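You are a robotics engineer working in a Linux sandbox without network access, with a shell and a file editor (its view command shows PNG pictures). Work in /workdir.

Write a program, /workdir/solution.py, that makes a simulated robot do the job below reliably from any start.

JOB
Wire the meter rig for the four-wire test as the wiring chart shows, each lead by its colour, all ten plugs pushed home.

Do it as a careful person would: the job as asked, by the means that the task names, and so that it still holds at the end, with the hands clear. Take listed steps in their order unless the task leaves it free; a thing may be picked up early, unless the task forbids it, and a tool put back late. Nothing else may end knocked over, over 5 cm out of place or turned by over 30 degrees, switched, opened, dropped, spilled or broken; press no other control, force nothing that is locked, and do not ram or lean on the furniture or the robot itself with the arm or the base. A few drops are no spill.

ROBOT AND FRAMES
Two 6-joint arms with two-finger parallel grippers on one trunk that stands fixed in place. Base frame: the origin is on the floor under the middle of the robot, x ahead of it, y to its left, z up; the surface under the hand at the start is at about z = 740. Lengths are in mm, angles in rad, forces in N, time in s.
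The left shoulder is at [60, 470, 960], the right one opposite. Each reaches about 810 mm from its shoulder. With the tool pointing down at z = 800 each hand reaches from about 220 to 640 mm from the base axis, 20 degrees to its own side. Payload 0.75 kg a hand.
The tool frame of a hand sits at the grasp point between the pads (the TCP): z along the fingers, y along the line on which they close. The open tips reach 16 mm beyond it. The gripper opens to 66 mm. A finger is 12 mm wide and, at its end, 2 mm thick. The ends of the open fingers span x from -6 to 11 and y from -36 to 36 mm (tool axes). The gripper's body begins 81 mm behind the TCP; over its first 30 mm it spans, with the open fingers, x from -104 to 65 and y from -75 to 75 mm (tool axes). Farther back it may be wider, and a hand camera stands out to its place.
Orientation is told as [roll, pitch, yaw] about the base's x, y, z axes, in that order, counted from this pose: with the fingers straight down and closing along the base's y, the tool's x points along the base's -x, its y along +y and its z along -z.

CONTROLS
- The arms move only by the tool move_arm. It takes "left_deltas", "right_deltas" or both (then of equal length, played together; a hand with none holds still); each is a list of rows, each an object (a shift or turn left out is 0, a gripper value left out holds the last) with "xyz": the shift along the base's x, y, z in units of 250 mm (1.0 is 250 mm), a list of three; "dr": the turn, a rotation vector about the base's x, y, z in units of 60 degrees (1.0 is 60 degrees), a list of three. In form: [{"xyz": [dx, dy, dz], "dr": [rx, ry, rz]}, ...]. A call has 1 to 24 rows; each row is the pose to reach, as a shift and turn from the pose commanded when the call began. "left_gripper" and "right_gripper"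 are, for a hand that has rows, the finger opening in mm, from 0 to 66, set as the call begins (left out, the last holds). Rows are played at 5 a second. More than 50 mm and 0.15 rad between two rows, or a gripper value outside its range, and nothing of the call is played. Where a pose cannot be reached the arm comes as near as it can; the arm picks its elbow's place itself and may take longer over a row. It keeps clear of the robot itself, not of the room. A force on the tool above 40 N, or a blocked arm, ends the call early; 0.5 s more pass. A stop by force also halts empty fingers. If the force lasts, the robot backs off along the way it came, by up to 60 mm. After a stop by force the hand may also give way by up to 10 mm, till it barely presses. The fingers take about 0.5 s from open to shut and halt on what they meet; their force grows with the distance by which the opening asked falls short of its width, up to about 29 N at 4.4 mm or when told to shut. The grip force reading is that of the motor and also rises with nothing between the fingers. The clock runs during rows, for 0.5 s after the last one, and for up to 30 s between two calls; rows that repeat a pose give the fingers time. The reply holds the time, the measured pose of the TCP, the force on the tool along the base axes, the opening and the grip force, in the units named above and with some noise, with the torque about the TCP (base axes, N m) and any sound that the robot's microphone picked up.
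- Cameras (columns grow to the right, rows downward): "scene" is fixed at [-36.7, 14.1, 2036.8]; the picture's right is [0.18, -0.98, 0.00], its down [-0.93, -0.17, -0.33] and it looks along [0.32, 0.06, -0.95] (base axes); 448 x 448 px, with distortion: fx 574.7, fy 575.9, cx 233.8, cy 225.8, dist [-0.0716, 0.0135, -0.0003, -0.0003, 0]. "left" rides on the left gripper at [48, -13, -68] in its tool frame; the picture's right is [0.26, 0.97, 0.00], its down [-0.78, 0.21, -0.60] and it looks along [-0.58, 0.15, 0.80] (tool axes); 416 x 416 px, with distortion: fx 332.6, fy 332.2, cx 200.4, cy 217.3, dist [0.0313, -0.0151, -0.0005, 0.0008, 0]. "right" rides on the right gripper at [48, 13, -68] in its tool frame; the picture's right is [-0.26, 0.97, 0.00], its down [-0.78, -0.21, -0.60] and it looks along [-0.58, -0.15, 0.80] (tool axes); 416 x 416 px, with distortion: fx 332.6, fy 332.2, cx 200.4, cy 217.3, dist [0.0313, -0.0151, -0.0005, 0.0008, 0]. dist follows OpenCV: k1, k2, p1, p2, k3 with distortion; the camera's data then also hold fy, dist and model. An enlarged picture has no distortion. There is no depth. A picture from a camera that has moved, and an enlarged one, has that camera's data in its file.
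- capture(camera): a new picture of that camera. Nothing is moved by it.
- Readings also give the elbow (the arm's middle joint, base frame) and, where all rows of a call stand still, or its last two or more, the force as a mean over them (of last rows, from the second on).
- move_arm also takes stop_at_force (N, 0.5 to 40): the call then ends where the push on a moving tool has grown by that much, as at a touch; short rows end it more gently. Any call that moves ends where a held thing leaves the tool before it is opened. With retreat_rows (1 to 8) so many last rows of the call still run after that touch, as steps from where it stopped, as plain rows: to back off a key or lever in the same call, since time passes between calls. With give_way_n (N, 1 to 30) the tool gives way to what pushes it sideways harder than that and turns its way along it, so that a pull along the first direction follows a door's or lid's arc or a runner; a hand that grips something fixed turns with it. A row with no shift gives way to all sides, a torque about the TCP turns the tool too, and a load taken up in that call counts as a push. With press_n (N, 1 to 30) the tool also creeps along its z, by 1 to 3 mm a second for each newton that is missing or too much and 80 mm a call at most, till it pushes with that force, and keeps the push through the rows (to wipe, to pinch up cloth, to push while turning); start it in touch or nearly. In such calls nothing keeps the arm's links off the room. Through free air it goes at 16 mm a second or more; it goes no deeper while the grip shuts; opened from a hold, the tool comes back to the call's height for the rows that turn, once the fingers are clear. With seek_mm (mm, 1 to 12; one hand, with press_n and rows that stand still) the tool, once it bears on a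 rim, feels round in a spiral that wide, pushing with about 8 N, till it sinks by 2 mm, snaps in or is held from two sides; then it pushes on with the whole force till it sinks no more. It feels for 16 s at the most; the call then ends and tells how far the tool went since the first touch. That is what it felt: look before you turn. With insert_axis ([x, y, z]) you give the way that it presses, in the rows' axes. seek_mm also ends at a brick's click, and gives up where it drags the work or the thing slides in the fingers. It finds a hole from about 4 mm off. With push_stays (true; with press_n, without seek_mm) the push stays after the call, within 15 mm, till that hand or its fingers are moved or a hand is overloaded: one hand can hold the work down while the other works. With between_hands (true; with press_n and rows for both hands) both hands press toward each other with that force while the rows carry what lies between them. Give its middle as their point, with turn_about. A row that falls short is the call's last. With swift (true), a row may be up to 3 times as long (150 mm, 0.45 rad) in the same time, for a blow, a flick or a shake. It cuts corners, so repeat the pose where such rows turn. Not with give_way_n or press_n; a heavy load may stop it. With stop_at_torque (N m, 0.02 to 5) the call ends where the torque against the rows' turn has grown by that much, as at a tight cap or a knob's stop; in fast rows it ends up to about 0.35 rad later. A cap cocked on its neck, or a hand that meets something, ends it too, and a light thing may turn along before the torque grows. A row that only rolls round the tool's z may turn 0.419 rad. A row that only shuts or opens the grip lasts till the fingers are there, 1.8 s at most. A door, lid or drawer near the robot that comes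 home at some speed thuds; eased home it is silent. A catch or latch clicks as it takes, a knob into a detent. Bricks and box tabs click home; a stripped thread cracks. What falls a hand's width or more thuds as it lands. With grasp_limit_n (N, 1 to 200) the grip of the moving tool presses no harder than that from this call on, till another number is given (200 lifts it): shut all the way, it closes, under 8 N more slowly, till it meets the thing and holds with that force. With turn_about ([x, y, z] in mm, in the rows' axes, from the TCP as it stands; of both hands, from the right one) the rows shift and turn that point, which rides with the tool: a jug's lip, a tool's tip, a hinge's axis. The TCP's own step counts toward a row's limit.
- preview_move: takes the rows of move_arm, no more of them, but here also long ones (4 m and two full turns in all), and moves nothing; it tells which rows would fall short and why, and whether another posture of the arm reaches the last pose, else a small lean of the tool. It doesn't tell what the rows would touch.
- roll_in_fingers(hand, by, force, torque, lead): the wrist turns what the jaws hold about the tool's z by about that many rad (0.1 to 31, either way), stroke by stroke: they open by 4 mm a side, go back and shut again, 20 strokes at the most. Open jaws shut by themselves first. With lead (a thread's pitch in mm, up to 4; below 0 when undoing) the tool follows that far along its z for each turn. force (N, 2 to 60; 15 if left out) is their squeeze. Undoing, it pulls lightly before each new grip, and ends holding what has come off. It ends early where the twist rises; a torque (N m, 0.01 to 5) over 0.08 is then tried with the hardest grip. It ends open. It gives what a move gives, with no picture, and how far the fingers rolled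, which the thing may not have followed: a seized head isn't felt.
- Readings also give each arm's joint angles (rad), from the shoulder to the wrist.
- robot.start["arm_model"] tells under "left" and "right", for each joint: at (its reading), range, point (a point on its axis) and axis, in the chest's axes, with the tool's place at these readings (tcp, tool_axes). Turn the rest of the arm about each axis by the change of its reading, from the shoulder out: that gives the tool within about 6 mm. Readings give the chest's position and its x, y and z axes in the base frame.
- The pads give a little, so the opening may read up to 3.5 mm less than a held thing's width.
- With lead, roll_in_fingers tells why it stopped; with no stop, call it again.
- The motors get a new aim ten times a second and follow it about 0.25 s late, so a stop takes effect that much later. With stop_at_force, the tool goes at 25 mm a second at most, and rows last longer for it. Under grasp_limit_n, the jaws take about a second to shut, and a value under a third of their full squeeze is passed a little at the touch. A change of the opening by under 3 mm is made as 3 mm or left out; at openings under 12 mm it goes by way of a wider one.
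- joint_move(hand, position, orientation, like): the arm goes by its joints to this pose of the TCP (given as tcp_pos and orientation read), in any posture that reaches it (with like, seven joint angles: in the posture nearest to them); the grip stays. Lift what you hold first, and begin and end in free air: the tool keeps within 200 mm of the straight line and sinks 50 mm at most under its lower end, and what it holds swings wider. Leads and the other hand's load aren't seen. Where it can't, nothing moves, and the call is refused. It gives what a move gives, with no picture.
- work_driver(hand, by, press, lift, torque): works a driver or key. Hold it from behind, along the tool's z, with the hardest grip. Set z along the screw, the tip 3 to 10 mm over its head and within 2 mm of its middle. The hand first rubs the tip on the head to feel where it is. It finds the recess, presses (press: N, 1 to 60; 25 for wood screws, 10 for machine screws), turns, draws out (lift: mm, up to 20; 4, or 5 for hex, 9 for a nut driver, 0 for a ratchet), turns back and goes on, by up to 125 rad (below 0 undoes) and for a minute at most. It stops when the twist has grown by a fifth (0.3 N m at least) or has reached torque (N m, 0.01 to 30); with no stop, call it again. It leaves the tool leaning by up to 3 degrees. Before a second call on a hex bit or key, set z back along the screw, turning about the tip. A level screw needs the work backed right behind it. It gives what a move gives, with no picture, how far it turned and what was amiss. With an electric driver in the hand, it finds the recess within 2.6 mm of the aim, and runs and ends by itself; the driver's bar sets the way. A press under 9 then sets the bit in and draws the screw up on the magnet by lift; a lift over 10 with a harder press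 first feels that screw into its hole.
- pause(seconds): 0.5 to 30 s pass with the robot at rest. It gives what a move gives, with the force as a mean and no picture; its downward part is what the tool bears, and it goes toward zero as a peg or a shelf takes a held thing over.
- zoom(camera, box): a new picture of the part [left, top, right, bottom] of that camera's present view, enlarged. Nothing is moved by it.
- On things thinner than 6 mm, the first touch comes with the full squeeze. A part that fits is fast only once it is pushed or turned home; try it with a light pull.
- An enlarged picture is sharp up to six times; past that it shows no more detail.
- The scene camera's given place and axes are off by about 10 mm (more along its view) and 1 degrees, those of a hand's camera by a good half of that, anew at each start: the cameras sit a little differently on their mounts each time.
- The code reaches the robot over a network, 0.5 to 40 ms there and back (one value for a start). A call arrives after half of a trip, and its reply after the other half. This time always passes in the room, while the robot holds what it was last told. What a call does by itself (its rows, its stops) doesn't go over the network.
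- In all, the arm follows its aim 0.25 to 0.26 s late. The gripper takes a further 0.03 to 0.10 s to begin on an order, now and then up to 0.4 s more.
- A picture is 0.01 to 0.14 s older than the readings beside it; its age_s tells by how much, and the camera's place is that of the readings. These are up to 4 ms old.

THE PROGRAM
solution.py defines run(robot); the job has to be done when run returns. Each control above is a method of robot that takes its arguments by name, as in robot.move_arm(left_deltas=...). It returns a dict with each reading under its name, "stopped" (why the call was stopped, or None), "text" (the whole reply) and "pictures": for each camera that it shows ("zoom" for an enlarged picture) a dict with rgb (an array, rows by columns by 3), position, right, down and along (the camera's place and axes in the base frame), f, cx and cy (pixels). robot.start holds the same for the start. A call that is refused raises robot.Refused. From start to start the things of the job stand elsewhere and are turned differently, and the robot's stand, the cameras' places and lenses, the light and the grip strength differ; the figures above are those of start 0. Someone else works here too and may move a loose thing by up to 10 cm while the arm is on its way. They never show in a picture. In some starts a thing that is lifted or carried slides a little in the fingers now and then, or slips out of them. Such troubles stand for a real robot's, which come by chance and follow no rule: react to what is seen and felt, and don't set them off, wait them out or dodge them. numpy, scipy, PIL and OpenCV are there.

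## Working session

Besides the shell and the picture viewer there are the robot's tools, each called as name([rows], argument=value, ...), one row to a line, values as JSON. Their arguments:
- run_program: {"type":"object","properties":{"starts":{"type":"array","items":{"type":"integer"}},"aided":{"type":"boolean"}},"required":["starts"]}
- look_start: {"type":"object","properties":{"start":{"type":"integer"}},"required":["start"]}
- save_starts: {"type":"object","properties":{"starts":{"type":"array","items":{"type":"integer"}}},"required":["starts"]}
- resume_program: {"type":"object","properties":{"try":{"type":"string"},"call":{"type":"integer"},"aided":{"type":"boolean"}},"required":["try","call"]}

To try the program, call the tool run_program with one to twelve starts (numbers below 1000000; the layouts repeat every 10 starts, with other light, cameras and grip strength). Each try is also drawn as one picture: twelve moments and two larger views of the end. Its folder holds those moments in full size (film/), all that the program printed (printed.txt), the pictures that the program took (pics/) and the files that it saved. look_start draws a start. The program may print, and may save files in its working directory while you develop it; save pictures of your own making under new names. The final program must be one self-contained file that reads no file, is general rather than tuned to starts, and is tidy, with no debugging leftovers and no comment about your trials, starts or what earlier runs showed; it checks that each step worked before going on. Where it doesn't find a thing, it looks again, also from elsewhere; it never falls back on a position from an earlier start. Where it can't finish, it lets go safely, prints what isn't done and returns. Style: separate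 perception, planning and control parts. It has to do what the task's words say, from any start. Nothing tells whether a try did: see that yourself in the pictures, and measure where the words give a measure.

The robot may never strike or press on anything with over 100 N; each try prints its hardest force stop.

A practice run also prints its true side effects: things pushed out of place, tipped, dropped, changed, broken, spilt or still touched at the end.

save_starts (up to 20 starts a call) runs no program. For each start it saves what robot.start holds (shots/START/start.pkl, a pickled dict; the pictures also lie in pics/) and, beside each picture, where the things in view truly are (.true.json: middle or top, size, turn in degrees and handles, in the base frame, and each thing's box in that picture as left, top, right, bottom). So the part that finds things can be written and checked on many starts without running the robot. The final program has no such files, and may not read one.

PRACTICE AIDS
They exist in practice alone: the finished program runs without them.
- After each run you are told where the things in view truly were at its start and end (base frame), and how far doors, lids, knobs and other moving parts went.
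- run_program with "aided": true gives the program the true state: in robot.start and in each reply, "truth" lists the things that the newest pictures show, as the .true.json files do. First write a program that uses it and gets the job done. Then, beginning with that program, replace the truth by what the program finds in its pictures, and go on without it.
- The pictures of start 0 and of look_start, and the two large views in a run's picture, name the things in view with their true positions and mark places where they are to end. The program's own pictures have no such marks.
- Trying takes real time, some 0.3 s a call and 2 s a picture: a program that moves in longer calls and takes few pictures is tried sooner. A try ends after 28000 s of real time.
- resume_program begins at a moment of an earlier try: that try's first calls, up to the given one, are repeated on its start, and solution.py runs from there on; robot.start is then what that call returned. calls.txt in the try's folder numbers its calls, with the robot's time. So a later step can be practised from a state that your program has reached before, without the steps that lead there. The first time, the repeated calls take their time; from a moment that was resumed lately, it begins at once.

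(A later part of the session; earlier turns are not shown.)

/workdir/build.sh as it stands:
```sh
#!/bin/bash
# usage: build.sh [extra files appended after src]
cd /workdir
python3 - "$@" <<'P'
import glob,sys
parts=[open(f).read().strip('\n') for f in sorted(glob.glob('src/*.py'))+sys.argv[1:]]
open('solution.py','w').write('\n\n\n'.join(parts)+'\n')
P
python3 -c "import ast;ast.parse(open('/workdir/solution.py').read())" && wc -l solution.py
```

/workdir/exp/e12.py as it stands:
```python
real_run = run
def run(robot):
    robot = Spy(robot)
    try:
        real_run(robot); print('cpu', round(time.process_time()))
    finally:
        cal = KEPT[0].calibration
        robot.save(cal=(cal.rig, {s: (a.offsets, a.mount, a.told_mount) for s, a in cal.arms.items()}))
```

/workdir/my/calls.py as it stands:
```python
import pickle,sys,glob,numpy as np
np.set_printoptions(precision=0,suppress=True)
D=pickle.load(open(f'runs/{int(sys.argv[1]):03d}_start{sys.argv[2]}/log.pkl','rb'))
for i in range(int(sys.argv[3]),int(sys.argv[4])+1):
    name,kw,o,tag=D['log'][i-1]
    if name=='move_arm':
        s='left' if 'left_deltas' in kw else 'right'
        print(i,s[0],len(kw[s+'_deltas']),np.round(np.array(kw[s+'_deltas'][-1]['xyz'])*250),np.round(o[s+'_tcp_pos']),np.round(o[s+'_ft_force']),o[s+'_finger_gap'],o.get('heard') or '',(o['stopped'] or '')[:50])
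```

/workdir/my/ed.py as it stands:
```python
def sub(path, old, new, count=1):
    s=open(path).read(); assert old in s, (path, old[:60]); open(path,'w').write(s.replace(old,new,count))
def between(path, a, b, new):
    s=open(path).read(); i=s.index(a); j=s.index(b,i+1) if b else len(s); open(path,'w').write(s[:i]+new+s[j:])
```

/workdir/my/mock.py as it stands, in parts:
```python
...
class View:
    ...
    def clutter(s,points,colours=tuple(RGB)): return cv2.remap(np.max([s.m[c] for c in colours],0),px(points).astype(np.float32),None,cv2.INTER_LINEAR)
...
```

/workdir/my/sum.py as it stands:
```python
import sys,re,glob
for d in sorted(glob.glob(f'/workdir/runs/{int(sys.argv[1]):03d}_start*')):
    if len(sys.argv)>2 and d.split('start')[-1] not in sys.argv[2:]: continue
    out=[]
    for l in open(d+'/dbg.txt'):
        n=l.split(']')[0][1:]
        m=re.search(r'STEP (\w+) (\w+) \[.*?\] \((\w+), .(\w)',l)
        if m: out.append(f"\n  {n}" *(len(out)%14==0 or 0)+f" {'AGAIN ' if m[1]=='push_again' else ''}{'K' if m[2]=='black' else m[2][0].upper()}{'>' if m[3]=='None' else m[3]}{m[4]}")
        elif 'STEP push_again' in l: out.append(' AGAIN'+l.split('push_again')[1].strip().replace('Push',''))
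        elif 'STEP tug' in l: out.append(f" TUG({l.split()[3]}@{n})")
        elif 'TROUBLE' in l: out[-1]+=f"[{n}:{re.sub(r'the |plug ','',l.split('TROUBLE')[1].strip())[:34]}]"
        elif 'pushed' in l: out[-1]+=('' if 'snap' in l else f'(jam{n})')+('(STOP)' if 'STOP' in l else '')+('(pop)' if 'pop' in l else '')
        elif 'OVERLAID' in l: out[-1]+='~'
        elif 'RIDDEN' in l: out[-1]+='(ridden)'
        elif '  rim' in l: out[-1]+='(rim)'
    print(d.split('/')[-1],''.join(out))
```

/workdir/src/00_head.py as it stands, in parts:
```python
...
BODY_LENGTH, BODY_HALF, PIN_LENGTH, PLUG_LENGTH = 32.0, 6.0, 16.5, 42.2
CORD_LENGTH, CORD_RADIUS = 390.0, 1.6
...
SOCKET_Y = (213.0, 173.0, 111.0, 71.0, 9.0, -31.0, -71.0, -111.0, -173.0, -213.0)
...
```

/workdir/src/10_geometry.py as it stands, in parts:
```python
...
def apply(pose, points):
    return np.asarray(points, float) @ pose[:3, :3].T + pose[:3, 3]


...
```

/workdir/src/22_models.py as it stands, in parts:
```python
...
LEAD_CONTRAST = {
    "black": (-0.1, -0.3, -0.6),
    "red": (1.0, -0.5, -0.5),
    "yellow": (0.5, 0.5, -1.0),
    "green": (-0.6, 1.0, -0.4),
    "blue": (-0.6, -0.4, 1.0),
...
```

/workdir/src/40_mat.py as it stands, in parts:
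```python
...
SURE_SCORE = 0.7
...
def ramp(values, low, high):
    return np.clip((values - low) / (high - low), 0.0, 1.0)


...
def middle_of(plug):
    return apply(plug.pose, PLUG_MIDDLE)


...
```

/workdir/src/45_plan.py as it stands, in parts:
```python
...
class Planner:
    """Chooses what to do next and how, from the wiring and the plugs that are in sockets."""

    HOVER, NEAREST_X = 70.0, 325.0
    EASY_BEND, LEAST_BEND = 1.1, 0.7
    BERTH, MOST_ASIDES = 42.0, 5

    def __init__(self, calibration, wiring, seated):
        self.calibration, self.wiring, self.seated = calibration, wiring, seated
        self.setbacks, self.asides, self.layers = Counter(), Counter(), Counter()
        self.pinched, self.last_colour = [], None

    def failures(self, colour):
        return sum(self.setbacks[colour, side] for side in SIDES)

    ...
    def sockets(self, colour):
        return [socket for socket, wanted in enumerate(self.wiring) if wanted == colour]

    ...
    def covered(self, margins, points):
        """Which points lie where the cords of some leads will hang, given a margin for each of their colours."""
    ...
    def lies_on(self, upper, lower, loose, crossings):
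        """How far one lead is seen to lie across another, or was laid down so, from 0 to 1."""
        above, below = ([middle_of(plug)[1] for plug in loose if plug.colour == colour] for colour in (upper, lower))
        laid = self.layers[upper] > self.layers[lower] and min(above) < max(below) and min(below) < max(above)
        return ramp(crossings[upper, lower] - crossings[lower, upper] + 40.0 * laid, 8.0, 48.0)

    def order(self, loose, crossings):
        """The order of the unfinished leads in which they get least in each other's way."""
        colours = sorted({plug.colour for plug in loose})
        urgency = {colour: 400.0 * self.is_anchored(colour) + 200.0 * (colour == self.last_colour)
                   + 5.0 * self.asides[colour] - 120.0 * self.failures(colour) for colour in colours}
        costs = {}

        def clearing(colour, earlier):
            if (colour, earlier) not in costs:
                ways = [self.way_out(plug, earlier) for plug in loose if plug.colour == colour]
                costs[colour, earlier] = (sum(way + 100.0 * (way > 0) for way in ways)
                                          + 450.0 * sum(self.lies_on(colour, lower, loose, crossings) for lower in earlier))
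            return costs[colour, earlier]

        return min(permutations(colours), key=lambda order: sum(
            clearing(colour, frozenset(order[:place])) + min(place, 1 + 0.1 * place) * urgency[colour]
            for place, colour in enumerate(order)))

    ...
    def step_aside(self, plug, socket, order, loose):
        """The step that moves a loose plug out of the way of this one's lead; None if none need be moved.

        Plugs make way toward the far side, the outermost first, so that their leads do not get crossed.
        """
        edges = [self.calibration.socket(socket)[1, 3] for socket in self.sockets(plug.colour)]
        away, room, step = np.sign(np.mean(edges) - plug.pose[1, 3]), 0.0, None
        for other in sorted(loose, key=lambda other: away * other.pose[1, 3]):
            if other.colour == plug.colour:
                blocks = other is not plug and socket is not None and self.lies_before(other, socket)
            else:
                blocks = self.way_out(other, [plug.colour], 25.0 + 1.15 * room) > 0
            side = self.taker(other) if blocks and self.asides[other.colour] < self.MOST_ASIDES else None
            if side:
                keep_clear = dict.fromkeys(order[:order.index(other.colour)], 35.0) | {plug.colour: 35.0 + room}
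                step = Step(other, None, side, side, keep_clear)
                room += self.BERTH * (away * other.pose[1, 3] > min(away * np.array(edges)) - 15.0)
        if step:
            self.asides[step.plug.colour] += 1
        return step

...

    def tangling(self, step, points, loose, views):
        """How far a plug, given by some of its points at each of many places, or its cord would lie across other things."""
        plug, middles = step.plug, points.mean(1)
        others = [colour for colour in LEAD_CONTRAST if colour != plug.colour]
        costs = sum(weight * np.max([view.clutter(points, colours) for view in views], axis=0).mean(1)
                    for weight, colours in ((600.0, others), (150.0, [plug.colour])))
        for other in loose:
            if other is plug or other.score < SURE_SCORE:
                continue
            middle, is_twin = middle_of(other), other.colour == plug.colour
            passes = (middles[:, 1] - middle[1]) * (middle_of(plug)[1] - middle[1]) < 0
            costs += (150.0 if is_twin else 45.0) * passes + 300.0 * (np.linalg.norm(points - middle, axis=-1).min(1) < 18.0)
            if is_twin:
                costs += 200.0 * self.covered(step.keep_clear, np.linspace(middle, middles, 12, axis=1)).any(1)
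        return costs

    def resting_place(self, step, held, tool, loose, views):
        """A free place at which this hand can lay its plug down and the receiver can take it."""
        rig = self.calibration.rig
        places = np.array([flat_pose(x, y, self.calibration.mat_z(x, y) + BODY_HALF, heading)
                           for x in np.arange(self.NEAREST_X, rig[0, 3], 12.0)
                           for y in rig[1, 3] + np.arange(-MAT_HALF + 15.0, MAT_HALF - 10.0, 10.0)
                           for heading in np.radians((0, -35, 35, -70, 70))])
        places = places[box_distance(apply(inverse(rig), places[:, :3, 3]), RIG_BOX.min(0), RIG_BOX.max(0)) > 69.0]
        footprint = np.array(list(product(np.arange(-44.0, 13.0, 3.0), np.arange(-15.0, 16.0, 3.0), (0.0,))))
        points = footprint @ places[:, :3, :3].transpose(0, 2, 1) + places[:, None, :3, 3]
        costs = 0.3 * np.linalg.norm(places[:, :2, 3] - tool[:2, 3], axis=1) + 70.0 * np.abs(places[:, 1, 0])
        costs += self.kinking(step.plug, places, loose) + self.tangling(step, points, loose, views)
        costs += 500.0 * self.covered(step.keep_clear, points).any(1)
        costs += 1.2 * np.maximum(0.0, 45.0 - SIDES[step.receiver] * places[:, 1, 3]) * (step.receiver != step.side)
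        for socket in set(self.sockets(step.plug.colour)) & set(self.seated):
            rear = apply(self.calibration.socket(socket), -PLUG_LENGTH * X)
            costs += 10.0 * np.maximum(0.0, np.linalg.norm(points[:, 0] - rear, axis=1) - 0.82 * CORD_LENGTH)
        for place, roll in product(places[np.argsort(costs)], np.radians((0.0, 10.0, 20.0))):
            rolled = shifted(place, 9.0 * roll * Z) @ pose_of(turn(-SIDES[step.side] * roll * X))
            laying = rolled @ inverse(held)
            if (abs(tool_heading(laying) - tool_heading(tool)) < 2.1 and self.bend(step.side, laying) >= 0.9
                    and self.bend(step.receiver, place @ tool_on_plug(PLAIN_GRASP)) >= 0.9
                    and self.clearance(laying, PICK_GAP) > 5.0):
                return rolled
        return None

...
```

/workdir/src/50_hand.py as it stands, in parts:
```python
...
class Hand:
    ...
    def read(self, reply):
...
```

```bash
cd /workdir && cat my/mock.py && cat my/top.py | head -40 && python3 my/sum.py 032 32
```

```text
# planner on a crude cord model: usage mock.py [layouts to draw]
import os
exec(open('my/lib.py').read())
if os.environ.get('SRC'):
    for f in sorted(glob.glob(os.environ['SRC']+'/*.py')): exec(compile(open(f).read(),f,'exec'))
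import re
RGB=dict(black=(20,20,20),red=(220,50,50),yellow=(240,210,50),green=(40,170,90),blue=(60,100,220))
def firsts():
    if os.path.exists('my/first.pkl'): return pickle.load(open('my/first.pkl','rb'))
    out={}
    for run,st in ((24,0),(31,21),(31,22),(30,13),(25,14),(25,15),(25,16),(24,7),(31,28),(31,29)):
        D=load(run,st); cal=restore(D); b=Bench.__new__(Bench); b.calibration=cal; b.seated={}
        views=[b.mat_view(p) for i,tag,s,box,p,tr in pictures(D,cal) if tag=='survey'][:8] if 0 else []
        for i,tag,s,box,p,tr in pictures(D,cal):
            if tag=='survey': views.append(b.mat_view(p))
            if len(views)==8: break
        loose=[p for p in b.possible(distinct([p for v in views for p in v.plugs(set(WIRING))])) if p.score>.75]
        cross=sum((v.crossings() for v in views),Counter())
        out[st%10]=(dict(D['start'],pictures={k:{a:c for a,c in v.items() if a!='rgb'} for k,v in D['start']['pictures'].items()}),D['cal'],[tuple(p) for p in loose],cross)
    pickle.dump(out,open('my/first.pkl','wb')); return out
N=40; SEG=390/(N-1)
class Lead:
    def __init__(s,colour,a,b):
        s.colour=colour; s.ends=[a,b]; s.fixed=[None,None]
        ra,rb=(apply(e,-42*X)[:2] for e in s.ends); d=-unit(a[:2,0]+b[:2,0]); w=np.linalg.norm(ra-rb); L=(390-w*np.pi/2)/2
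        t=np.linspace(0,np.pi,12); m=(ra+rb)/2+L*d
        P=np.vstack([ra,m+np.outer(np.cos(t),(ra-rb)/2)+np.outer(np.sin(t),d*w/2),rb]); c=np.r_[0,np.cumsum(np.linalg.norm(np.diff(P,axis=0),axis=1))]
        s.P=np.stack([np.interp(np.linspace(0,c[-1],N),c,P[:,k]) for k in (0,1)],1)
    def move(s,k,pose,seat=None):
        P=s.P if k==0 else s.P[::-1]; r0=P[0].copy(); r1=apply(pose,-42*X)[:2]; far0=P[-1].copy()
        for t in np.linspace(0,1,120):
            for it in range(3):
                P[0]=r0+(r1-r0)*t
                if t>.9: P[1]=P[0]-SEG*pose[:2,0]
                P[1:-1]+=0.04*(P[:-2]+P[2:]-2*P[1:-1])
                for i in range(1,N): P[i]=P[i-1]+SEG*unit(P[i]-P[i-1])
                if s.fixed[1-k] is not None or np.linalg.norm(P[-1]-far0)<2:
                    P[-1]=far0; P[-2]=far0-SEG*s.ends[1-k][:2,0]
                    for i in range(N-3,0,-1): P[i]=P[i+1]+SEG*unit(P[i]-P[i+1])
        s.ends[k]=pose; s.fixed[k]=seat
        if s.fixed[1-k] is None and np.linalg.norm(P[-1]-far0)>3:
            o=s.ends[1-k]; d=unit(unit(P[-1]-P[-3])+o[:2,0]*max(0,1-np.linalg.norm(P[-1]-far0)/60)*2); s.ends[1-k]=flat_pose(*(P[-1]+42*d),o[2,3],np.arctan2(d[1],d[0]))
def px(p): return np.stack([(520-p[...,1])/1.5,(560-p[...,0])/1.5],-1)
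def paint(im,l,col):
    cv2.polylines(im,[px(l.P).astype(np.int32)],False,col,2)
    for e in l.ends: cv2.line(im,*[tuple(px(apply(e,x*X)).astype(int).tolist()) for x in (-32,-3)],col,7); cv2.line(im,*[tuple(px(apply(e,x*X)).astype(int).tolist()) for x in (-42,15)],col,2)
class View:
    def __init__(s,leads):
        s.m={}
        for l in leads: s.m[l.colour]=np.zeros((250,600),np.float32); paint(s.m[l.colour],l,1.0)
    def clutter(s,points,colours=tuple(RGB)): return cv2.remap(np.max([s.m[c] for c in colours],0),px(points).astype(np.float32),None,cv2.INTER_LINEAR)
def play(k):
    st,c,loose,cross=F[k]; cal=restore(dict(start=st,cal=c)); seated={}; pl=Planner(cal,WIRING,seated); ims=[]; out=[]
    leads=[Lead(c,*[p[1] for p in loose if p[0]==c][:2]) for c in RGB]
    for n in range(30):
        L=[(Plug(l.colour,l.ends[i],.9),l,i) for l in leads for i in (0,1) if l.fixed[i] is None]
        if not L: break
        loose=[x[0] for x in L]; cr=Counter({(a,b):v for (a,b),v in cross.items() if not pl.layers[a] and not pl.layers[b]})
        step=pl.next_step(loose,cr)
        if not step: out.append('STUCK'); break
        _,l,i=[x for x in L if x[0] is step.plug][0]; g=pl.grasp(step.side,step.plug)[0]; pl.note_moved(l.colour); leads.remove(l); leads.append(l)
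        name={'black':'K'}.get(l.colour,l.colour[0].upper())
        if step.socket is not None and not g.backwards: l.move(i,cal.socket(step.socket),step.socket); seated[step.socket]=0; out.append(f'{name}{step.socket}')
        else:
            place=pl.resting_place(step,inverse(tool_on_plug(g)),shifted(step.plug.pose@tool_on_plug(g),58*Z),loose,[View(leads)])
            l.move(i,flat_pose(*place[:3,3],heading_of(place))); out.append(f'{name}{"*" if step.keep_clear else ">"}')
        im=np.full((250,600,3),130,np.uint8)
        for s_ in range(10): cv2.circle(im,tuple(px(cal.socket(s_)[:3,3]).astype(int).tolist()),5,RGB[WIRING[s_]],1)
        for l in leads: paint(im,l,RGB[l.colour])
        cv2.putText(im,f'{k}:{out[-1]}',(4,240),0,.6,(255,255,0),1); ims.append(cv2.resize(im,(390,162),interpolation=cv2.INTER_AREA))
    return out,ims
F=firsts()
from multiprocessing import Pool
cv2.setNumThreads(1)
with Pool(2) as p: R=p.map(play,range(10))
for k,(o,_) in enumerate(R): print(k,len(o),' '.join(o))
if sys.argv[1:]: put('show',grid([im for k in sys.argv[1:] for im in R[int(k)][1][:int(os.environ.get('N',8))]],4))
# usage: top.py run start [first last]  - top-down mosaic at each survey
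exec(open('my/lib.py').read())
D=load(int(sys.argv[1]),int(sys.argv[2])); cal=restore(D); lo,hi=(int(sys.argv[3]),int(sys.argv[4])) if len(sys.argv)>3 else (0,9999)
groups=[]
for i,tag,s,box,p,tr in pictures(D,cal):
    if tag=='survey' and lo<=i<=hi:
        if groups and groups[-1][-1][0]==i-1: groups[-1].append((i,p))
        else: groups.append([(i,p)])
x,y=np.mgrid[580:175:-1.65,490:-330:-1.65]; pts=np.stack([x,y,cal.mat_z(x,y)+5],-1); ims=[]
for g in groups[:15]:
    out=np.zeros(x.shape+(3,),np.float32); best=np.full(x.shape,1e9)
    for i,p in g:
        ok=p.shows(pts,1.5); d=np.where(ok,np.abs(y-p.pose[1,3]),1e9); c=p.sample(p.project(pts),0.5)
        out[d<best]=c[d<best]; best=np.minimum(best,d)
    im=np.ascontiguousarray(np.clip(255*(out/255.)**0.8,0,255).astype(np.uint8)); cv2.putText(im,str(g[-1][0]+1),(4,240),0,0.5,(255,255,0),1); ims.append(im)
put('show',grid(ims,3))
032_start32 
  130 G>l G>l K>l K>l B>l Y>r~ Y3l Y>r Y4l R>r R>r B>l B>l K>l
  673 K7r K0l B>l~ B6r~(jam899)(jam930)(jam959) AGAINblue 6 right[986:fingers do not get down to blue pl] AGAINblue 6 right[999:fingers do not get down to blue pl] AGAINblue 6 right B9r~[1050:blue lies under a lead that is plu] TUG(blue@1119)[1131:something holds left hand back] B9r~[1150:blue lies under a lead that is plu] R>r R1l R2l TUG(blue@1407)[1420:something holds left hand back]
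  1455 B9r~ G>l~ G>r G8r~ G5l
```

```bash
cd /workdir && python3 my/top.py 032 32 0 900 && (time python3 my/mock.py) 2>&1 | tail -14
```

```text
0 19 G* G* K* K* R1 R2 Y* Y* B9 B6 K7 K0 G> G8 G5 Y> Y3 Y> Y4
1 18 G* G* K* K* R1 R2 B9 B6 K> K7 K0 G> G8 G5 Y> Y3 Y> Y4
2 19 G* G* K* K* B* Y> Y3 Y> Y4 R1 R2 B9 B6 K> K7 K0 G> G8 G5
3 17 K* K* R1 R2 B* Y> Y3 Y> Y4 B9 B6 K0 K> K7 G> G8 G5
4 18 G* G* K* R1 R2 Y* B9 B6 G> G8 G5 K> K7 K0 Y> Y3 Y> Y4
5 18 G* G* K* K* R1 R2 B9 B6 K0 K> K7 G> G8 G5 Y> Y3 Y> Y4
6 18 G* G* K* K* R1 R> R2 B9 B6 K> K7 K0 G> G8 G5 Y> Y3 Y4
7 19 G* G* K* K* R1 R> R2 B9 B6 K0 K> K7 G> G8 G5 Y> Y3 Y> Y4
8 19 G* G* K* K* R1 R> R2 B9 B6 K> K7 K0 G> G8 G5 Y> Y3 Y> Y4
9 20 G* G* K* K* R1 R> R2 B* Y> Y3 Y> Y4 B6 B9 K0 K> K7 G> G8 G5

real	1m26.092s
user	2m28.961s
sys	0m1.768s
```

View /workdir/my/show.png

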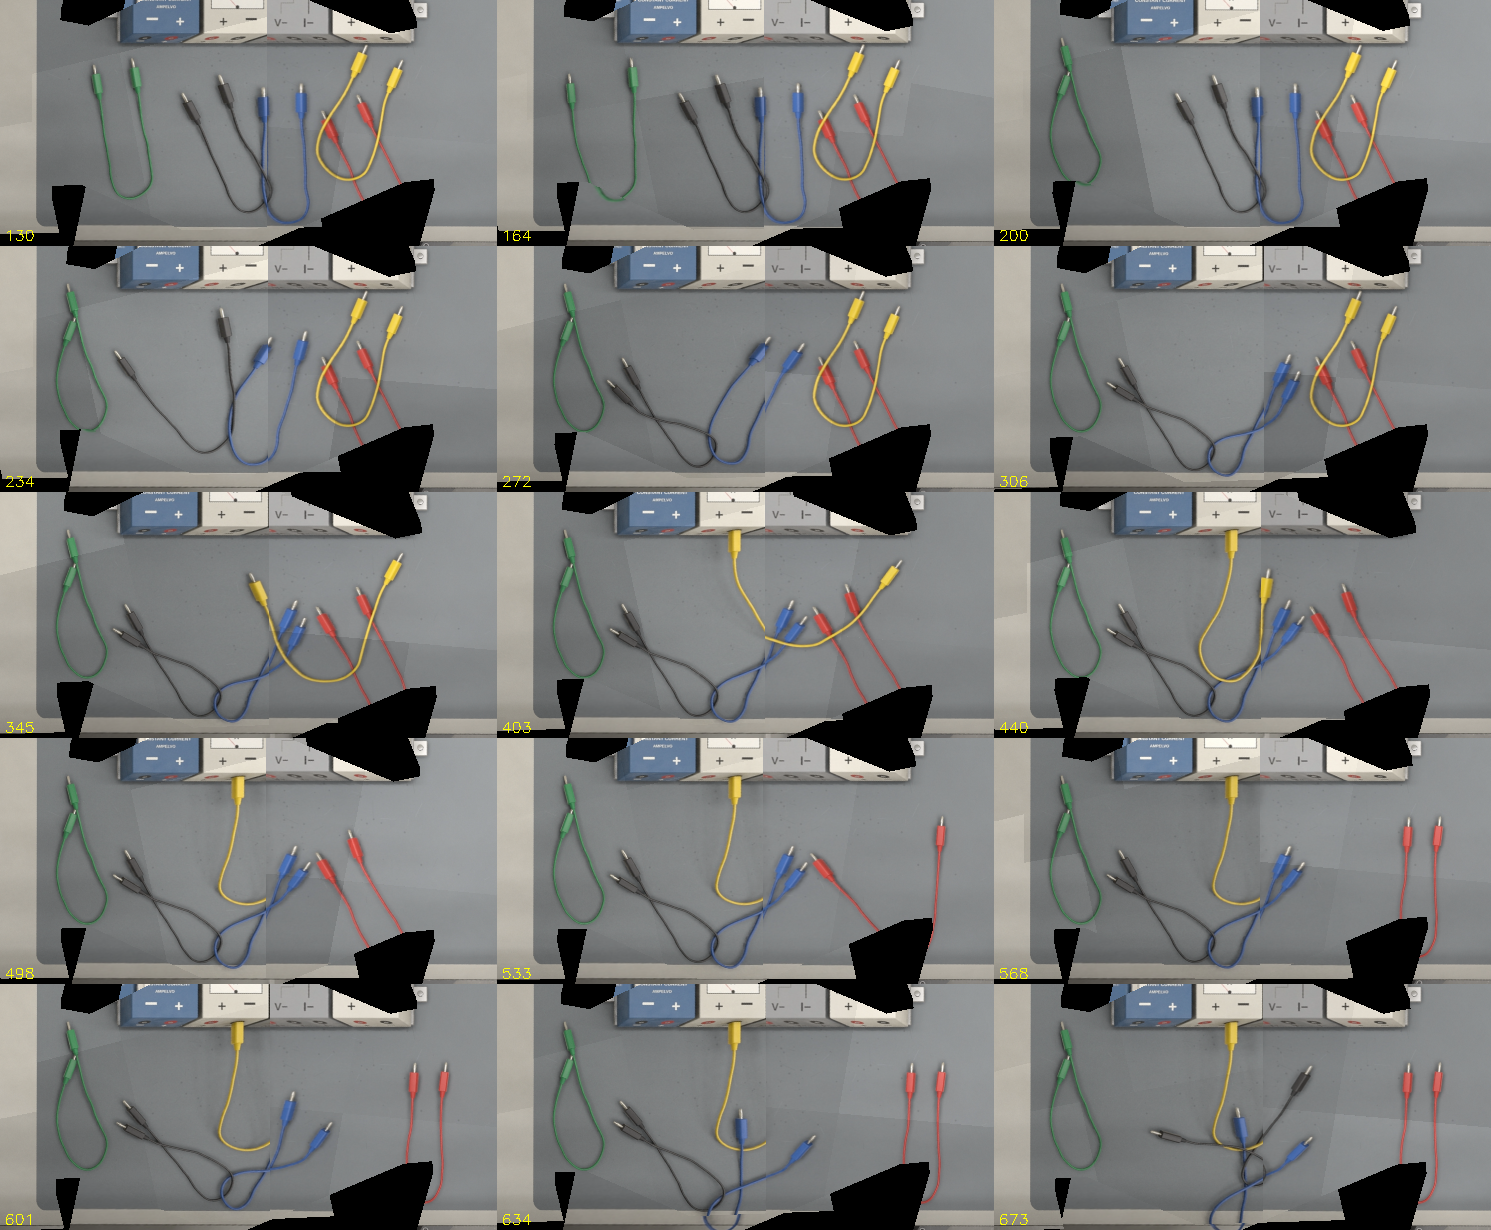

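```bash
cd /workdir && grep -E "STEP|  lay|cross|loose" runs/032_start32/dbg.txt | head -60 | cut -c1-230 | awk 'NR<=24 || NR>=41'
```

```text
[130] loose yel(477,-102,-24;1.00) yel(452,-160,-24;0.99) blu(405,56,4;0.99) gre(442,331,10;0.99) blu(410,-7,0;0.98) gre(452,268,10;0.98) bla(397,175,26;0.98) bla(427,119,20;0.98) red(395,-113,26;0.97) red(368,-55,24;0.88) bla(255
[130] cross {'blu>bla': 13, 'yel>red': 39}
[130] STEP take_step green [442. 331.] (None, 'left', 'left', {'yellow': np.float64(203.0), 'red': 35.0, 'blue': 35.0})
[143]   lay [445.   368.   747.67   0.     0.     0.  ]
[164] loose yel(478,-102,-24;1.00) gre(427,369,6;0.99) blu(406,57,0;0.99) yel(451,-160,-24;0.99) blu(410,-6,0;0.99) gre(453,267,6;0.97) red(396,-112,26;0.97) bla(399,176,26;0.96) bla(427,119,20;0.96) red(369,-54,24;0.89)
[164] cross {'blu>bla': 23, 'yel>red': 35}
[164] STEP take_step green [453. 267.] (None, 'left', 'left', {'yellow': np.float64(161.0), 'red': 35.0, 'blue': 35.0})
[176]   lay [505.   368.   747.88   0.     0.     0.  ]
[200] loose yel(476,-102,-24;0.99) yel(451,-160,-24;0.99) blu(410,-7,0;0.99) blu(404,55,4;0.98) bla(397,175,26;0.97) red(395,-113,26;0.97) gre(488,372,14;0.97) bla(426,118,20;0.96) red(369,-53,24;0.89) gre(439,376,-20;0.80) bla(28
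[200] cross {'bla>gre': 11, 'blu>bla': 24, 'yel>red': 38}
[200] STEP take_step black [397. 175.] (None, 'left', 'left', {'yellow': np.float64(119.0), 'red': 35.0, 'blue': 35.0})
[213]   lay [397.   278.   747.56   0.     0.     0.  ]
[234] loose blu(409,-6,-16;0.99) yel(476,-102,-24;0.99) yel(451,-160,-24;0.99) blu(401,60,-30;0.99) bla(381,282,36;0.98) red(395,-112,22;0.97) gre(488,372,14;0.96) bla(447,121,8;0.90) red(369,-54,24;0.90) gre(439,376,-20;0.79)
[234] cross {'bla>gre': 14, 'blu>bla': 17, 'yel>red': 40}
[234] STEP take_step black [447. 121.] (None, 'left', 'left', {'yellow': np.float64(77.0), 'red': 35.0, 'blue': 35.0})
[248]   lay [349.   278.   747.39   0.     0.     0.  ]
[272] loose yel(451,-160,-24;0.99) yel(476,-102,-24;0.99) blu(393,3,-34;0.99) blu(405,60,-40;0.99) gre(487,371,14;0.97) red(395,-112,22;0.97) bla(368,269,30;0.95) bla(336,286,46;0.94) red(369,-54,24;0.89) gre(439,376,-20;0.79)
[272] cross {'bla>gre': 10, 'blu>bla': 27, 'yel>red': 42}
[272] STEP take_step blue [405.  60.] (None, 'left', 'left', {'yellow': 35.0, 'red': 35.0})
[284]   lay [349.     8.   747.57   0.     0.     0.  ]
[306] loose yel(476,-102,-24;0.99) yel(451,-160,-24;0.99) blu(344,1,-26;0.99) blu(372,15,-24;0.99) gre(487,372,14;0.97) bla(368,269,30;0.97) red(395,-112,22;0.96) bla(339,276,60;0.91) red(369,-54,24;0.90) gre(439,376,-20;0.79)
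[306] cross {'bla>gre': 16, 'yel>red': 41}
[306] STEP take_step yellow [ 476. -102.] (None, 'right', 'left', {})
[322]   lay [433.    68.   750.97  20.     0.     0.  ]
[533] STEP take_step red [364. -49.] (None, 'right', 'right', {'black': np.float64(119.0)})
[545]   lay [ 433. -192.  748.    0.    0.    0.]
[568] loose blu(372,16,-24;0.99) red(417,-192,-4;0.98) blu(350,-2,-36;0.98) red(419,-242,-6;0.98) gre(487,372,14;0.97) bla(367,268,30;0.97) bla(339,276,60;0.94) gre(439,377,-20;0.79)
[568] cross {'bla>gre': 10, 'bla>blu': 28}
[568] STEP take_step blue [350.  -2.] (None, 'left', 'left', {'black': np.float64(77.0), 'red': 35.0})
[580]   lay [337.   -32.   747.56   0.     0.     0.  ]
[601] loose blu(372,14,-16;0.99) blu(326,-38,-36;0.99) red(419,-193,-4;0.99) gre(487,372,14;0.97) red(419,-242,-6;0.97) bla(336,269,62;0.95) bla(363,265,40;0.93) gre(439,376,-20;0.79)
[601] cross {'blu>bla': 11, 'bla>gre': 19}
[601] STEP take_step blue [372.  14.] (None, 'left', 'left', {'black': 35.0})
[613]   lay [361.    88.   747.56   0.     0.     0.  ]
[634] loose red(418,-192,-4;0.99) blu(343,89,0;0.99) blu(306,-12,-40;0.97) red(418,-242,-6;0.97) bla(362,266,40;0.96) gre(488,371,14;0.95) bla(336,269,60;0.89) gre(439,376,-20;0.79)
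[634] cross {'bla>gre': 13, 'blu>bla': 15}
[634] STEP take_step black [362. 266.] (None, 'left', 'right', {})
[647]   lay [433.   -12.   749.45 -10.     0.     0.  ]
[673] loose blu(346,87,10;0.99) red(418,-192,-4;0.99) blu(303,-15,-46;0.99) red(419,-242,-6;0.98) bla(418,-16,-34;0.97) gre(487,372,14;0.96) bla(329,199,76;0.95) gre(438,376,-20;0.78)
[673] cross {'blu>bla': 17}
[673] STEP take_step black [418. -16.] (7, 'right', 'right', {})
[733] loose red(417,-192,-4;0.99) blu(347,83,14;0.98) red(419,-242,-6;0.98) blu(327,-13,-40;0.97) gre(487,372,14;0.96) bla(326,145,74;0.92) gre(439,376,-20;0.78)
[733] cross {'bla>gre': 10}
[733] STEP take_step black [326. 145.] (0, 'left', 'left', {})
```

```bash
cd /workdir && cp -r src src_bak32 && python3 my/sum.py 032 38 && grep -nE "STEP|pushed|rim|TROUBLE|gap|grasp" runs/032_start38/dbg.txt | grep -A14 "green.*(8," | cut -c1-200 | head -40
```

```text
032_start38 
  130 G>l G>l K>l K>l~ R1l R2l(rim)(rim) B9r B6l K>l K7r K0l G>l G8r(jam843)(jam863)(STOP)(jam892)[916:green did not go into its socket] G8r
  990 G5l Y>r Y3l~ Y>r~ Y4l~
345:[785] STEP take_step green [394. -61.] (8, 'right', 'right', {})
347:[789]   grasp [15.  0.] -19.0 False [406.07 -72.64 748.32   0.2    0.57 -37.8 ]  Cover(front=set(), rear=set()) [0. 0. 0.]
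349:[795]   gap 10.9
387:[843]   pushed N 17.5 [-28.3 -20.5   1.4] 35.0  bend 1.28 sways 14 None
401:[863]   pushed N 7.5 [0.6 2.2 2.9] 3.7  bend 1.26 sways 3 STOP
425:[892]   pushed N 23.3 [-24.4 -10.7  -0.6] 26.6  bend 1.37 sways 14 None
427:[916] TROUBLE the green plug did not go into its socket 
430:[930] STEP take_step green [ 415. -112.] (8, 'right', 'right', {})
432:[934]   grasp [15.  0.] -22.0 False [ 427.67 -120.82  748.41    0.1     0.44  -26.67]  Cover(front=set(), rear=set()) [0. 0. 0.]
434:[942]   gap 10.9
459:[976]   pushed N 16.5 [-26.7 -14.1   3.1] 30.4 snap bend 1.32 sways 0 None
462:[990] STEP take_step green [363. 223.] (5, 'left', 'left', {})
464:[995]   grasp [15.  0.] -19.0 False [363.85 240.48 747.71  -3.27   3.48  86.34]  Cover(front=set(), rear=set()) [0. 0. 0.]
466:[1001]   gap 12.8
496:[1042]   pushed N 16.8 [-27.1  12.    2.7] 29.8 snap bend 1.29 sways 0 None
499:[1056] STEP take_step yellow [ 496. -211.] (None, 'right', 'left', {})
501:[1060]   grasp [15.  0.] -22.0 False [ 509.06 -214.47  748.03    0.08    0.78  -11.2 ]  Cover(front=set(), rear=set()) [0. 0. 0.]
503:[1066]   gap 10.9
508:[1096] STEP take_step yellow [373.  52.] (3, 'left', 'left', {})
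510:[1100]   grasp [15.  0.] -19.0 False [384.35  62.99 746.98  -0.19   0.52  39.11] OVERLAID Cover(front={'black'}, rear=set()) [-37.25 -30.28   0.  ]
512:[1106]   gap 10.9
539:[1145]   pushed N 11.0 [-21.3   5.5   4.3] 22.4 snap bend 1.33 sways 1 None
```

```bash
cd /workdir && sed -n 350,425p runs/032_start38/dbg.txt | cut -c1-190 | awk 'NR<=14 || NR%3==0 || (NR>37 && NR<54)'; python3 my/calls.py 032 38 852 864 | cut -c1-260
```

```text
[797]   held (140, 1.0, array([ 0.23, -0.  , -0.57,  4.02, -0.02, -0.22])) 10.9
[806]   held (123, 0.87, array([ 0.14, -0.1 , -0.06,  4.3 , -0.32, -0.34])) 10.9
[810]    enter -18.5 N 0.0 [ 1.67 -1.07] [-10.6 -10.8   2.8] T483,-119,772 p-2 w-2
[811]    enter -15.7 N 0.0 [-0.37 -0.3 ] [-11.3 -10.7   2.7] T486,-120,773 p-2 w-2
[812]    enter -14.6 N 0.0 [0.12 0.48] [-10.2 -10.5   1.5] T487,-120,773 p-2 w-2
[813]    enter -13.4 N 0.4 [-0.79 -0.46] [-11.2  -9.2   3.4] T488,-121,773 p-2 w-2
[814]    enter -11.9 N 0.6 [ 0.14 -0.32] [-12.7 -11.2   3.6] T490,-120,773 p-2 w-1
[815]    enter -11.1 N 1.1 [ 0.18 -0.15] [-13.6 -11.    2. ] T490,-120,773 p-2 w-1
[816]    enter -10.7 N 1.8 [ 0.13 -0.32] [-15.3 -12.7   3.8] T491,-120,773 p-2 w-1
[817]    enter -10.1 N 2.5 [-0.07 -0.2 ] [-15.8 -12.6   4.4] T491,-120,773 p-2 w-1
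[818]    enter -9.7 N 3.2 [-0.04 -0.21] [-14.8 -10.9   6.5] T491,-120,773 p-2 w-1
[818]    push -9.7 N 4.0 [ 0.12 -3.74 -1.26 -1.1 ] [-14.8 -10.9   6.5] 9  T491,-120,773 p-2 w-1
[819]    push -9.6 N 7.5 [ 3.3  -1.44 -1.04 -0.89] [-18.3 -14.1   4.2] 10  T492,-120,773 p-2 w-1
[820]    push -6.3 N 2.9 [-2.98 -0.95 -1.   -0.84] [-13.8  -7.8   3.7] 15  T495,-121,773 p-2 w0
[821]    push -5.6 N 5.7 [ 1.7   2.16 -0.97 -0.82] [-16.5 -12.5   0.6] 9  T496,-121,773 p-2 w-1
[824]    push -4.5 N 6.1 [-0.9   0.55 -0.51 -0.35] [-16.9  -9.9   2.2] 17  T497,-121,774 p-1 w-1
[827]    push -3.8 N 11.3 [3.96 4.55 0.45 0.61] [-22.1 -14.8  -1.8] 18  T497,-121,774 p1 w-1
[830]    push -3.2 N 20.9 [ 9.13 -1.96  0.58  1.31] [-31.7 -20.    4.7] 29  T498,-120,775 p1 w-1
[833]    push -1.8 N 0.2 [-10.53 -11.77  -1.87  -0.62] [-11.1  -0.2  14.5] 27  T499,-120,773 p-2 w-2
[836]    push -1.9 N 20.5 [ 9.84 -5.46 -1.63 -1.89] [-31.3 -20.7   8.2] 26  T499,-120,773 p-2 w-2
[839]    push -1.6 N -3.0 [-14.03  -6.57  -1.8   -2.8 ] [-7.9  3.3  9.3] 23  T499,-120,773 p-2 w-2
[842]    push -1.9 N 12.6 [ 5.66  1.35 -1.58 -1.16] [-23.4 -16.5   1.4] 20  T499,-120,773 p-2 w-2
[843]   pushed N 17.5 [-28.3 -20.5   1.4] 35.0  bend 1.28 sways 14 None
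[850]    push -3.6 N -1.5 [-2.79  0.4  -1.76  0.  ] [-7.7 -6.8  2.3] 5  T496,-120,774 p-1 w-3
[851]    push -3.7 N 2.3 [ 2.58  4.2  -1.64  0.12] [-11.5 -12.2  -1.5] 4  T496,-120,774 p-1 w-3
[852]    push -3.6 N -2.7 [-5.59  2.79 -1.73  0.02] [-6.5 -4.  -0.1] 6  T496,-120,774 p-1 w-2
[853]    push -3.7 N 4.2 [ 5.06  4.6  -1.24  0.52] [-13.4 -14.7  -1.9] 6  T496,-120,774 p0 w-3
[854]    push -3.5 N -2.3 [-7.68 -1.02 -1.35  0.4 ] [-6.9 -1.9  3.7] 11  T496,-120,774 p0 w-2
[855]    push -3.8 N 5.9 [ 4.25  5.2  -1.13  0.62] [-15.1 -13.9  -2.5] 7  T496,-120,774 p0 w-3
[856]    push -3.5 N -0.8 [-5.39 -0.31 -1.25  0.51] [-8.4 -4.2  3. ] 13  T496,-120,774 p0 w-2
[857]    push -3.5 N 10.0 [ 8.04  1.2  -0.98  0.77] [-19.2 -17.7   1.5] 10  T496,-120,774 p1 w-3
[858]    push -3.3 N 12.6 [ 4.74 -2.42 -1.09  0.67] [-21.8 -14.4   5.1] 19  T496,-120,774 p1 w-2
[859]    push -1.9 N 12.3 [ 1.34 -3.53 -1.03  0.73] [-21.5 -11.    6.2] 26  T497,-120,774 p1 w-2
[860]    push -1.5 N 20.5 [ 8.2  -3.63 -0.92  0.83] [-29.7 -17.9   6.3] 27  T498,-120,774 p1 w-2
[861]    push -1.2 N 20.8 [ 8.81 -6.03 -1.23  1.11] [-30.  -18.5   8.7] 28  T498,-120,774 p0 w-2
[862]    push -0.9 N 7.5 [-4.42 -8.33 -1.64  1.13] [-16.7  -5.2  11. ] 28  T498,-120,774 p0 w-2
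[863]   pushed N 7.5 [0.6 2.2 2.9] 3.7  bend 1.26 sways 3 STOP
[870]    push -2.9 N 1.0 [ 1.1 -3.5 -1.1  0.7] [-2.2 -1.9  5.6] 5  T497,-120,774 p-1 w-3
[871]    push -2.9 N 4.6 [ 1.89 -4.31 -1.11  0.7 ] [-5.8 -2.7  6.4] 8  T497,-120,774 p-1 w-3
[874]    push -2.5 N 1.9 [-6.69 -6.43 -1.54  0.26] [-3.2  5.9  8.5] 23  T497,-120,773 p-1 w-2
[877]    push -2.4 N 18.5 [ 7.52 -5.83 -1.66  0.14] [-19.7  -8.4   7.9] 33  T497,-121,773 p-2 w-1
[880]    push -2.2 N 29.4 [13.97 -8.44 -2.18  0.64] [-30.5 -14.9  10.5] 39  T497,-121,773 p-2 w0
[883]    push -1.8 N 23.9 [  4.7  -10.85  -2.94  -0.42] [-25.1  -5.6  12.9] 51  T497,-121,773 p-4 w0
[886]    push -1.8 N 8.6 [-4.73 -7.24 -2.82 -1.93] [-9.8  3.9  9.3] 40  T497,-121,773 p-4 w0
[889]    push -1.9 N 24.4 [10.87 -1.73 -2.57 -1.61] [-25.5 -11.8   3.8] 40  T497,-121,773 p-3 w0
[892]    push -2.2 N 23.3 [ 9.77  2.67 -2.25  0.34] [-24.4 -10.7  -0.6] 40  T497,-121,773 p-3 w1
852 r 1 [ 6. -7.  0.] [ 489. -114.  788.] [-6. -4. -0.] 10.9  
853 r 1 [-4. 10.  3.] [ 489. -113.  788.] [-13. -15.  -2.] 10.9  
854 r 1 [  9. -12.  -1.] [ 489. -114.  788.] [-7. -2.  4.] 10.9  
855 r 1 [-4. 10.  2.] [ 489. -114.  788.] [-15. -14.  -2.] 10.9  
856 r 1 [ 7. -9. -1.] [ 489. -114.  788.] [-8. -4.  3.] 10.9  
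857 r 1 [-4. 10.  2.] [ 489. -113.  788.] [-19. -18.   2.] 10.9  
858 r 1 [ 10. -14.  -2.] [ 490. -114.  788.] [-22. -14.   5.] 10.9  
859 r 1 [ 6. -7. -1.] [ 491. -114.  788.] [-22. -11.   6.] 10.9  
860 r 1 [1. 1. 0.] [ 491. -114.  788.] [-30. -18.   6.] 10.9  
861 r 1 [ 1. -1. -2.] [ 492. -114.  788.] [-30. -18.   9.] 10.9  
862 r 1 [-0. -1. -3.] [ 492. -114.  788.] [-17.  -5.  11.] 10.9  
863 r 1 [-4. 10.  1.] [ 492. -114.  787.] [1. 2. 3.] 10.9  stopped in row 1 (right hand): the force on the to
864 r 2 [-1.  8.  6.] [ 491. -114.  788.] [-12. -13.  -5.] 10.9  
```

```bash
cd /workdir && cat > /tmp/e1.py <<'E'
exec(open('my/ed.py').read())
P='src/45_plan.py'
sub(P,'''    BERTH, MOST_ASIDES = 42.0, 5
''','''    MARGIN, BERTH, MOST_ASIDES = 35.0, 42.0, 5
''')
sub(P,'''    def order(self, loose, crossings):
''','''    def bars(self, taut, colour):
        """How many sockets of a lead lie close behind the cord of another that is nearly taut."""
        left, right = (SOCKET_Y[socket] for socket in self.sockets(taut))
        insets = [min(left - SOCKET_Y[socket], SOCKET_Y[socket] - right) for socket in self.sockets(colour)]
        return (left - right > 0.7 * CORD_LENGTH) * sum(0.0 < inset < 50.0 for inset in insets)

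    def order(self, loose, crossings):
''')
sub(P,'''                costs[colour, earlier] = (sum(way + 100.0 * (way > 0) for way in ways)
                                          + 450.0 * sum(self.lies_on(colour, lower, loose, crossings) for lower in earlier))
''','''                costs[colour, earlier] = sum(way + 100.0 * (way > 0) for way in ways) + sum(
                    450.0 * self.lies_on(colour, other, loose, crossings) + 300.0 * self.bars(other, colour)
                    for other in earlier)
''')
sub(P,'''                keep_clear = dict.fromkeys(order[:order.index(other.colour)], 35.0) | {plug.colour: 35.0 + room}
''','''                keep_clear = dict.fromkeys(order[:order.index(other.colour)], 0.0) | {plug.colour: room}
''')
between(P,'    def tangling(','    def resting_place(','''    def intruding(self, step, points, share=0.0):
        """Which rows of points reach into what is to be kept clear, with that share of the room asked for."""
        margins = {colour: self.MARGIN + share * room for colour, room in step.keep_clear.items()}
        return self.covered(margins, points).any(1)

    def tangling(self, step, places, points, loose, views):
        """How far a plug, given by some of its points at each of many places, or its cord would lie across other things."""
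        plug, middles = step.plug, points.mean(1)
        others = [colour for colour in LEAD_CONTRAST if colour != plug.colour]
        costs = sum(weight * np.max([view.clutter(points, colours) for view in views], axis=0).mean(1)
                    for weight, colours in ((600.0, others), (150.0, [plug.colour])))
        spine = np.outer(np.linspace(-PLUG_LENGTH - 10.0, PIN_LENGTH, 7), X)
        spines = spine @ places[:, :3, :3].transpose(0, 2, 1) + places[:, None, :3, 3]
        for other in loose:
            if other is plug or other.score < SURE_SCORE:
                continue
            middle = middle_of(other)
            lead = (middles[:, 1] - middle[1]) * np.sign(middle_of(plug)[1] - middle[1])
            apart = np.linalg.norm(spines[:, :, None] - apply(other.pose, spine), axis=-1).min((1, 2))
            costs += 300.0 * np.clip((30.0 - apart) / 12.0, 0.0, 1.0)
            if other.colour == plug.colour:
                costs += 150.0 * np.clip((25.0 - lead) / 15.0, 0.0, 1.0)
                costs += 200.0 * self.intruding(step, np.linspace(middle, middles, 12, axis=1))
            else:
                costs += 45.0 * (lead < 0.0)
        return costs

''')
sub(P,'self.tangling(step, points, loose, views)','self.tangling(step, places, points, loose, views)')
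sub(P,'''        costs += 500.0 * self.covered(step.keep_clear, points).any(1)
''','''        costs += sum(weight * self.intruding(step, points, share) for weight, share in ((400, 0.0), (120, 0.5), (120, 1.0)))
''')
E
python3 /tmp/e1.py && grep -n "def ramp" -A4 src/*.py && (time N=12 python3 my/mock.py 2 9) 2>&1 | tail -14
```

```text
src/40_mat.py:23:def ramp(values, low, high):
src/40_mat.py-24-    return np.clip((values - low) / (high - low), 0.0, 1.0)
src/40_mat.py-25-
src/40_mat.py-26-
src/40_mat.py-27-def lead_shares(colours, ground):
0 19 G* G* K* K* R1 R2 Y* Y* B9 B6 K7 K0 G> G8 G5 Y> Y3 Y> Y4
1 18 G* G* K* K* R1 R2 B9 B6 K> K7 K0 G> G8 G5 Y> Y3 Y> Y4
2 19 G* G* K* K* B* Y> Y3 Y> Y4 R1 R2 B9 B6 K> K7 K0 G> G8 G5
3 18 K* K* R1 R2 Y* Y* B9 B6 K> K7 K0 Y> Y3 Y> Y4 G> G8 G5
4 18 G* G* K* R1 R2 Y* B9 B6 G> G8 G5 K> K7 K0 Y> Y3 Y> Y4
5 18 G* G* K* K* R1 R2 B9 B6 K> K7 K0 G> G8 G5 Y> Y3 Y> Y4
6 18 G* G* K* K* R1 R> R2 B9 B6 K> K7 K0 G> G8 G5 Y> Y3 Y4
7 19 G* G* K* K* R1 R> R2 B9 B6 K> K7 K0 G> G8 G5 Y> Y3 Y> Y4
8 19 G* G* K* K* R1 R> R2 B9 B6 K> K7 K0 G> G8 G5 Y> Y3 Y> Y4
9 21 G* G* K* K* R1 R> R2 Y* Y* B9 B6 K> K7 K0 G> G8 G5 Y> Y3 Y> Y4

real	1m29.751s
user	2m25.888s
sys	0m1.293s
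```

View /workdir/my/show.png

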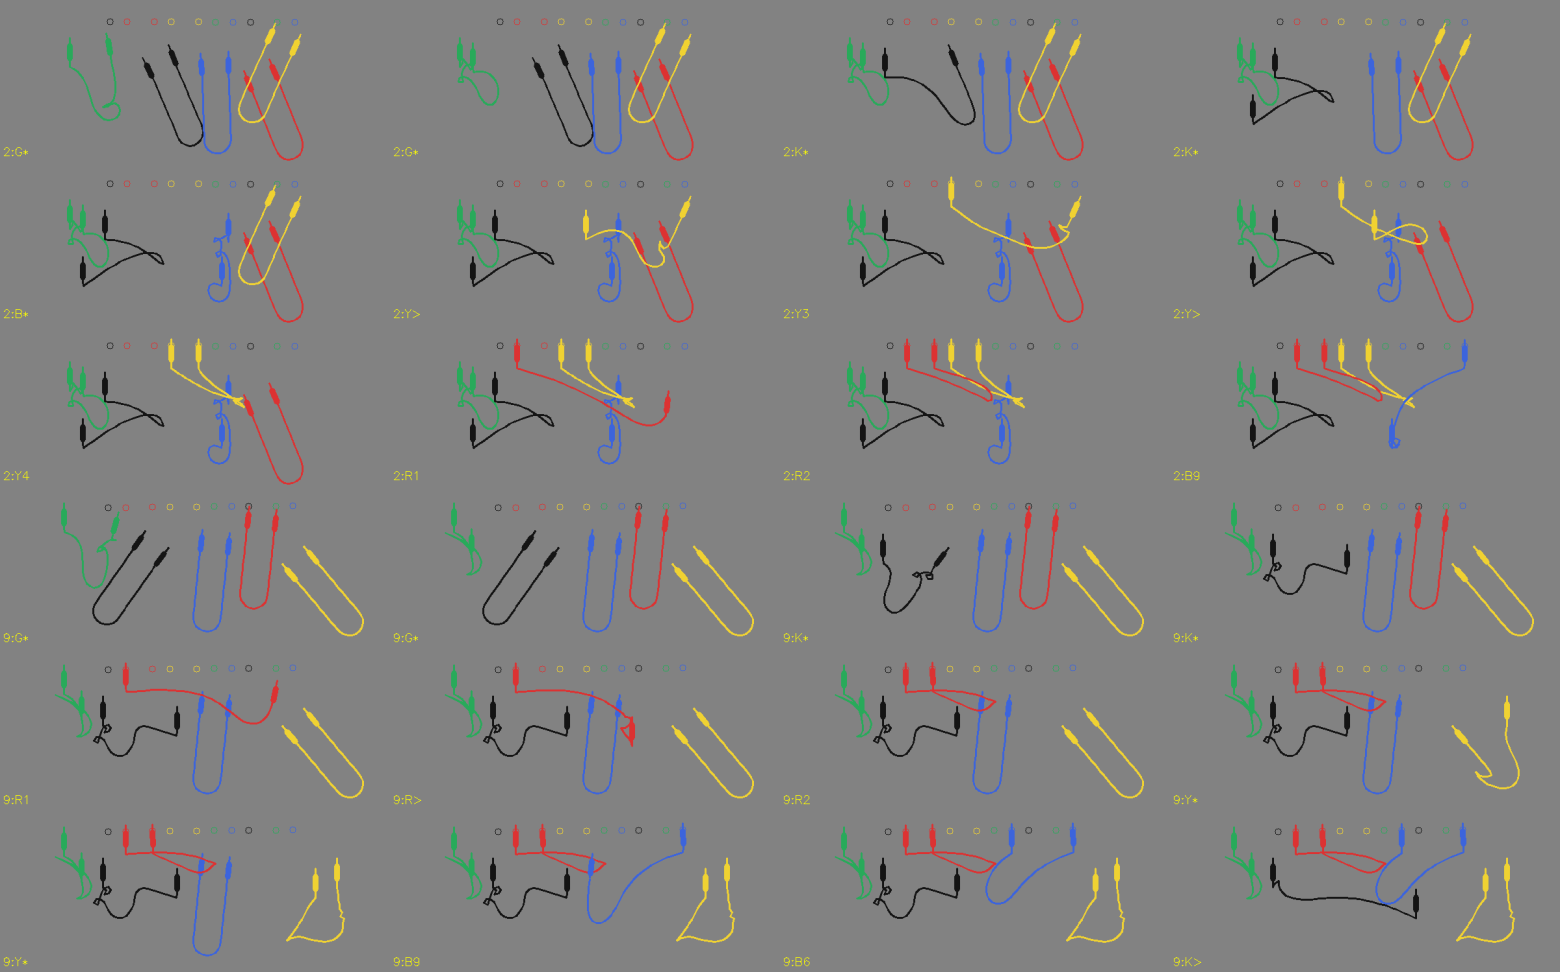

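```bash
cd /workdir && cat > /tmp/e1.py <<'E'
exec(open('my/ed.py').read())
P='src/45_plan.py'
sub(P,'300.0 * np.clip((30.0 - apart) / 12.0, 0.0, 1.0)','300.0 * ramp(apart, 28.0, 16.0)')
sub(P,'150.0 * np.clip((25.0 - lead) / 15.0, 0.0, 1.0)','150.0 * ramp(beside, 25.0, 10.0)')
sub(P,'            lead = (middles[:, 1]','            beside = (middles[:, 1]')
sub(P,'45.0 * (lead < 0.0)','45.0 * (beside < 0.0)')
E
python3 /tmp/e1.py && ./build.sh exp/spy.py exp/e12.py
```

```text
2279 solution.py
```

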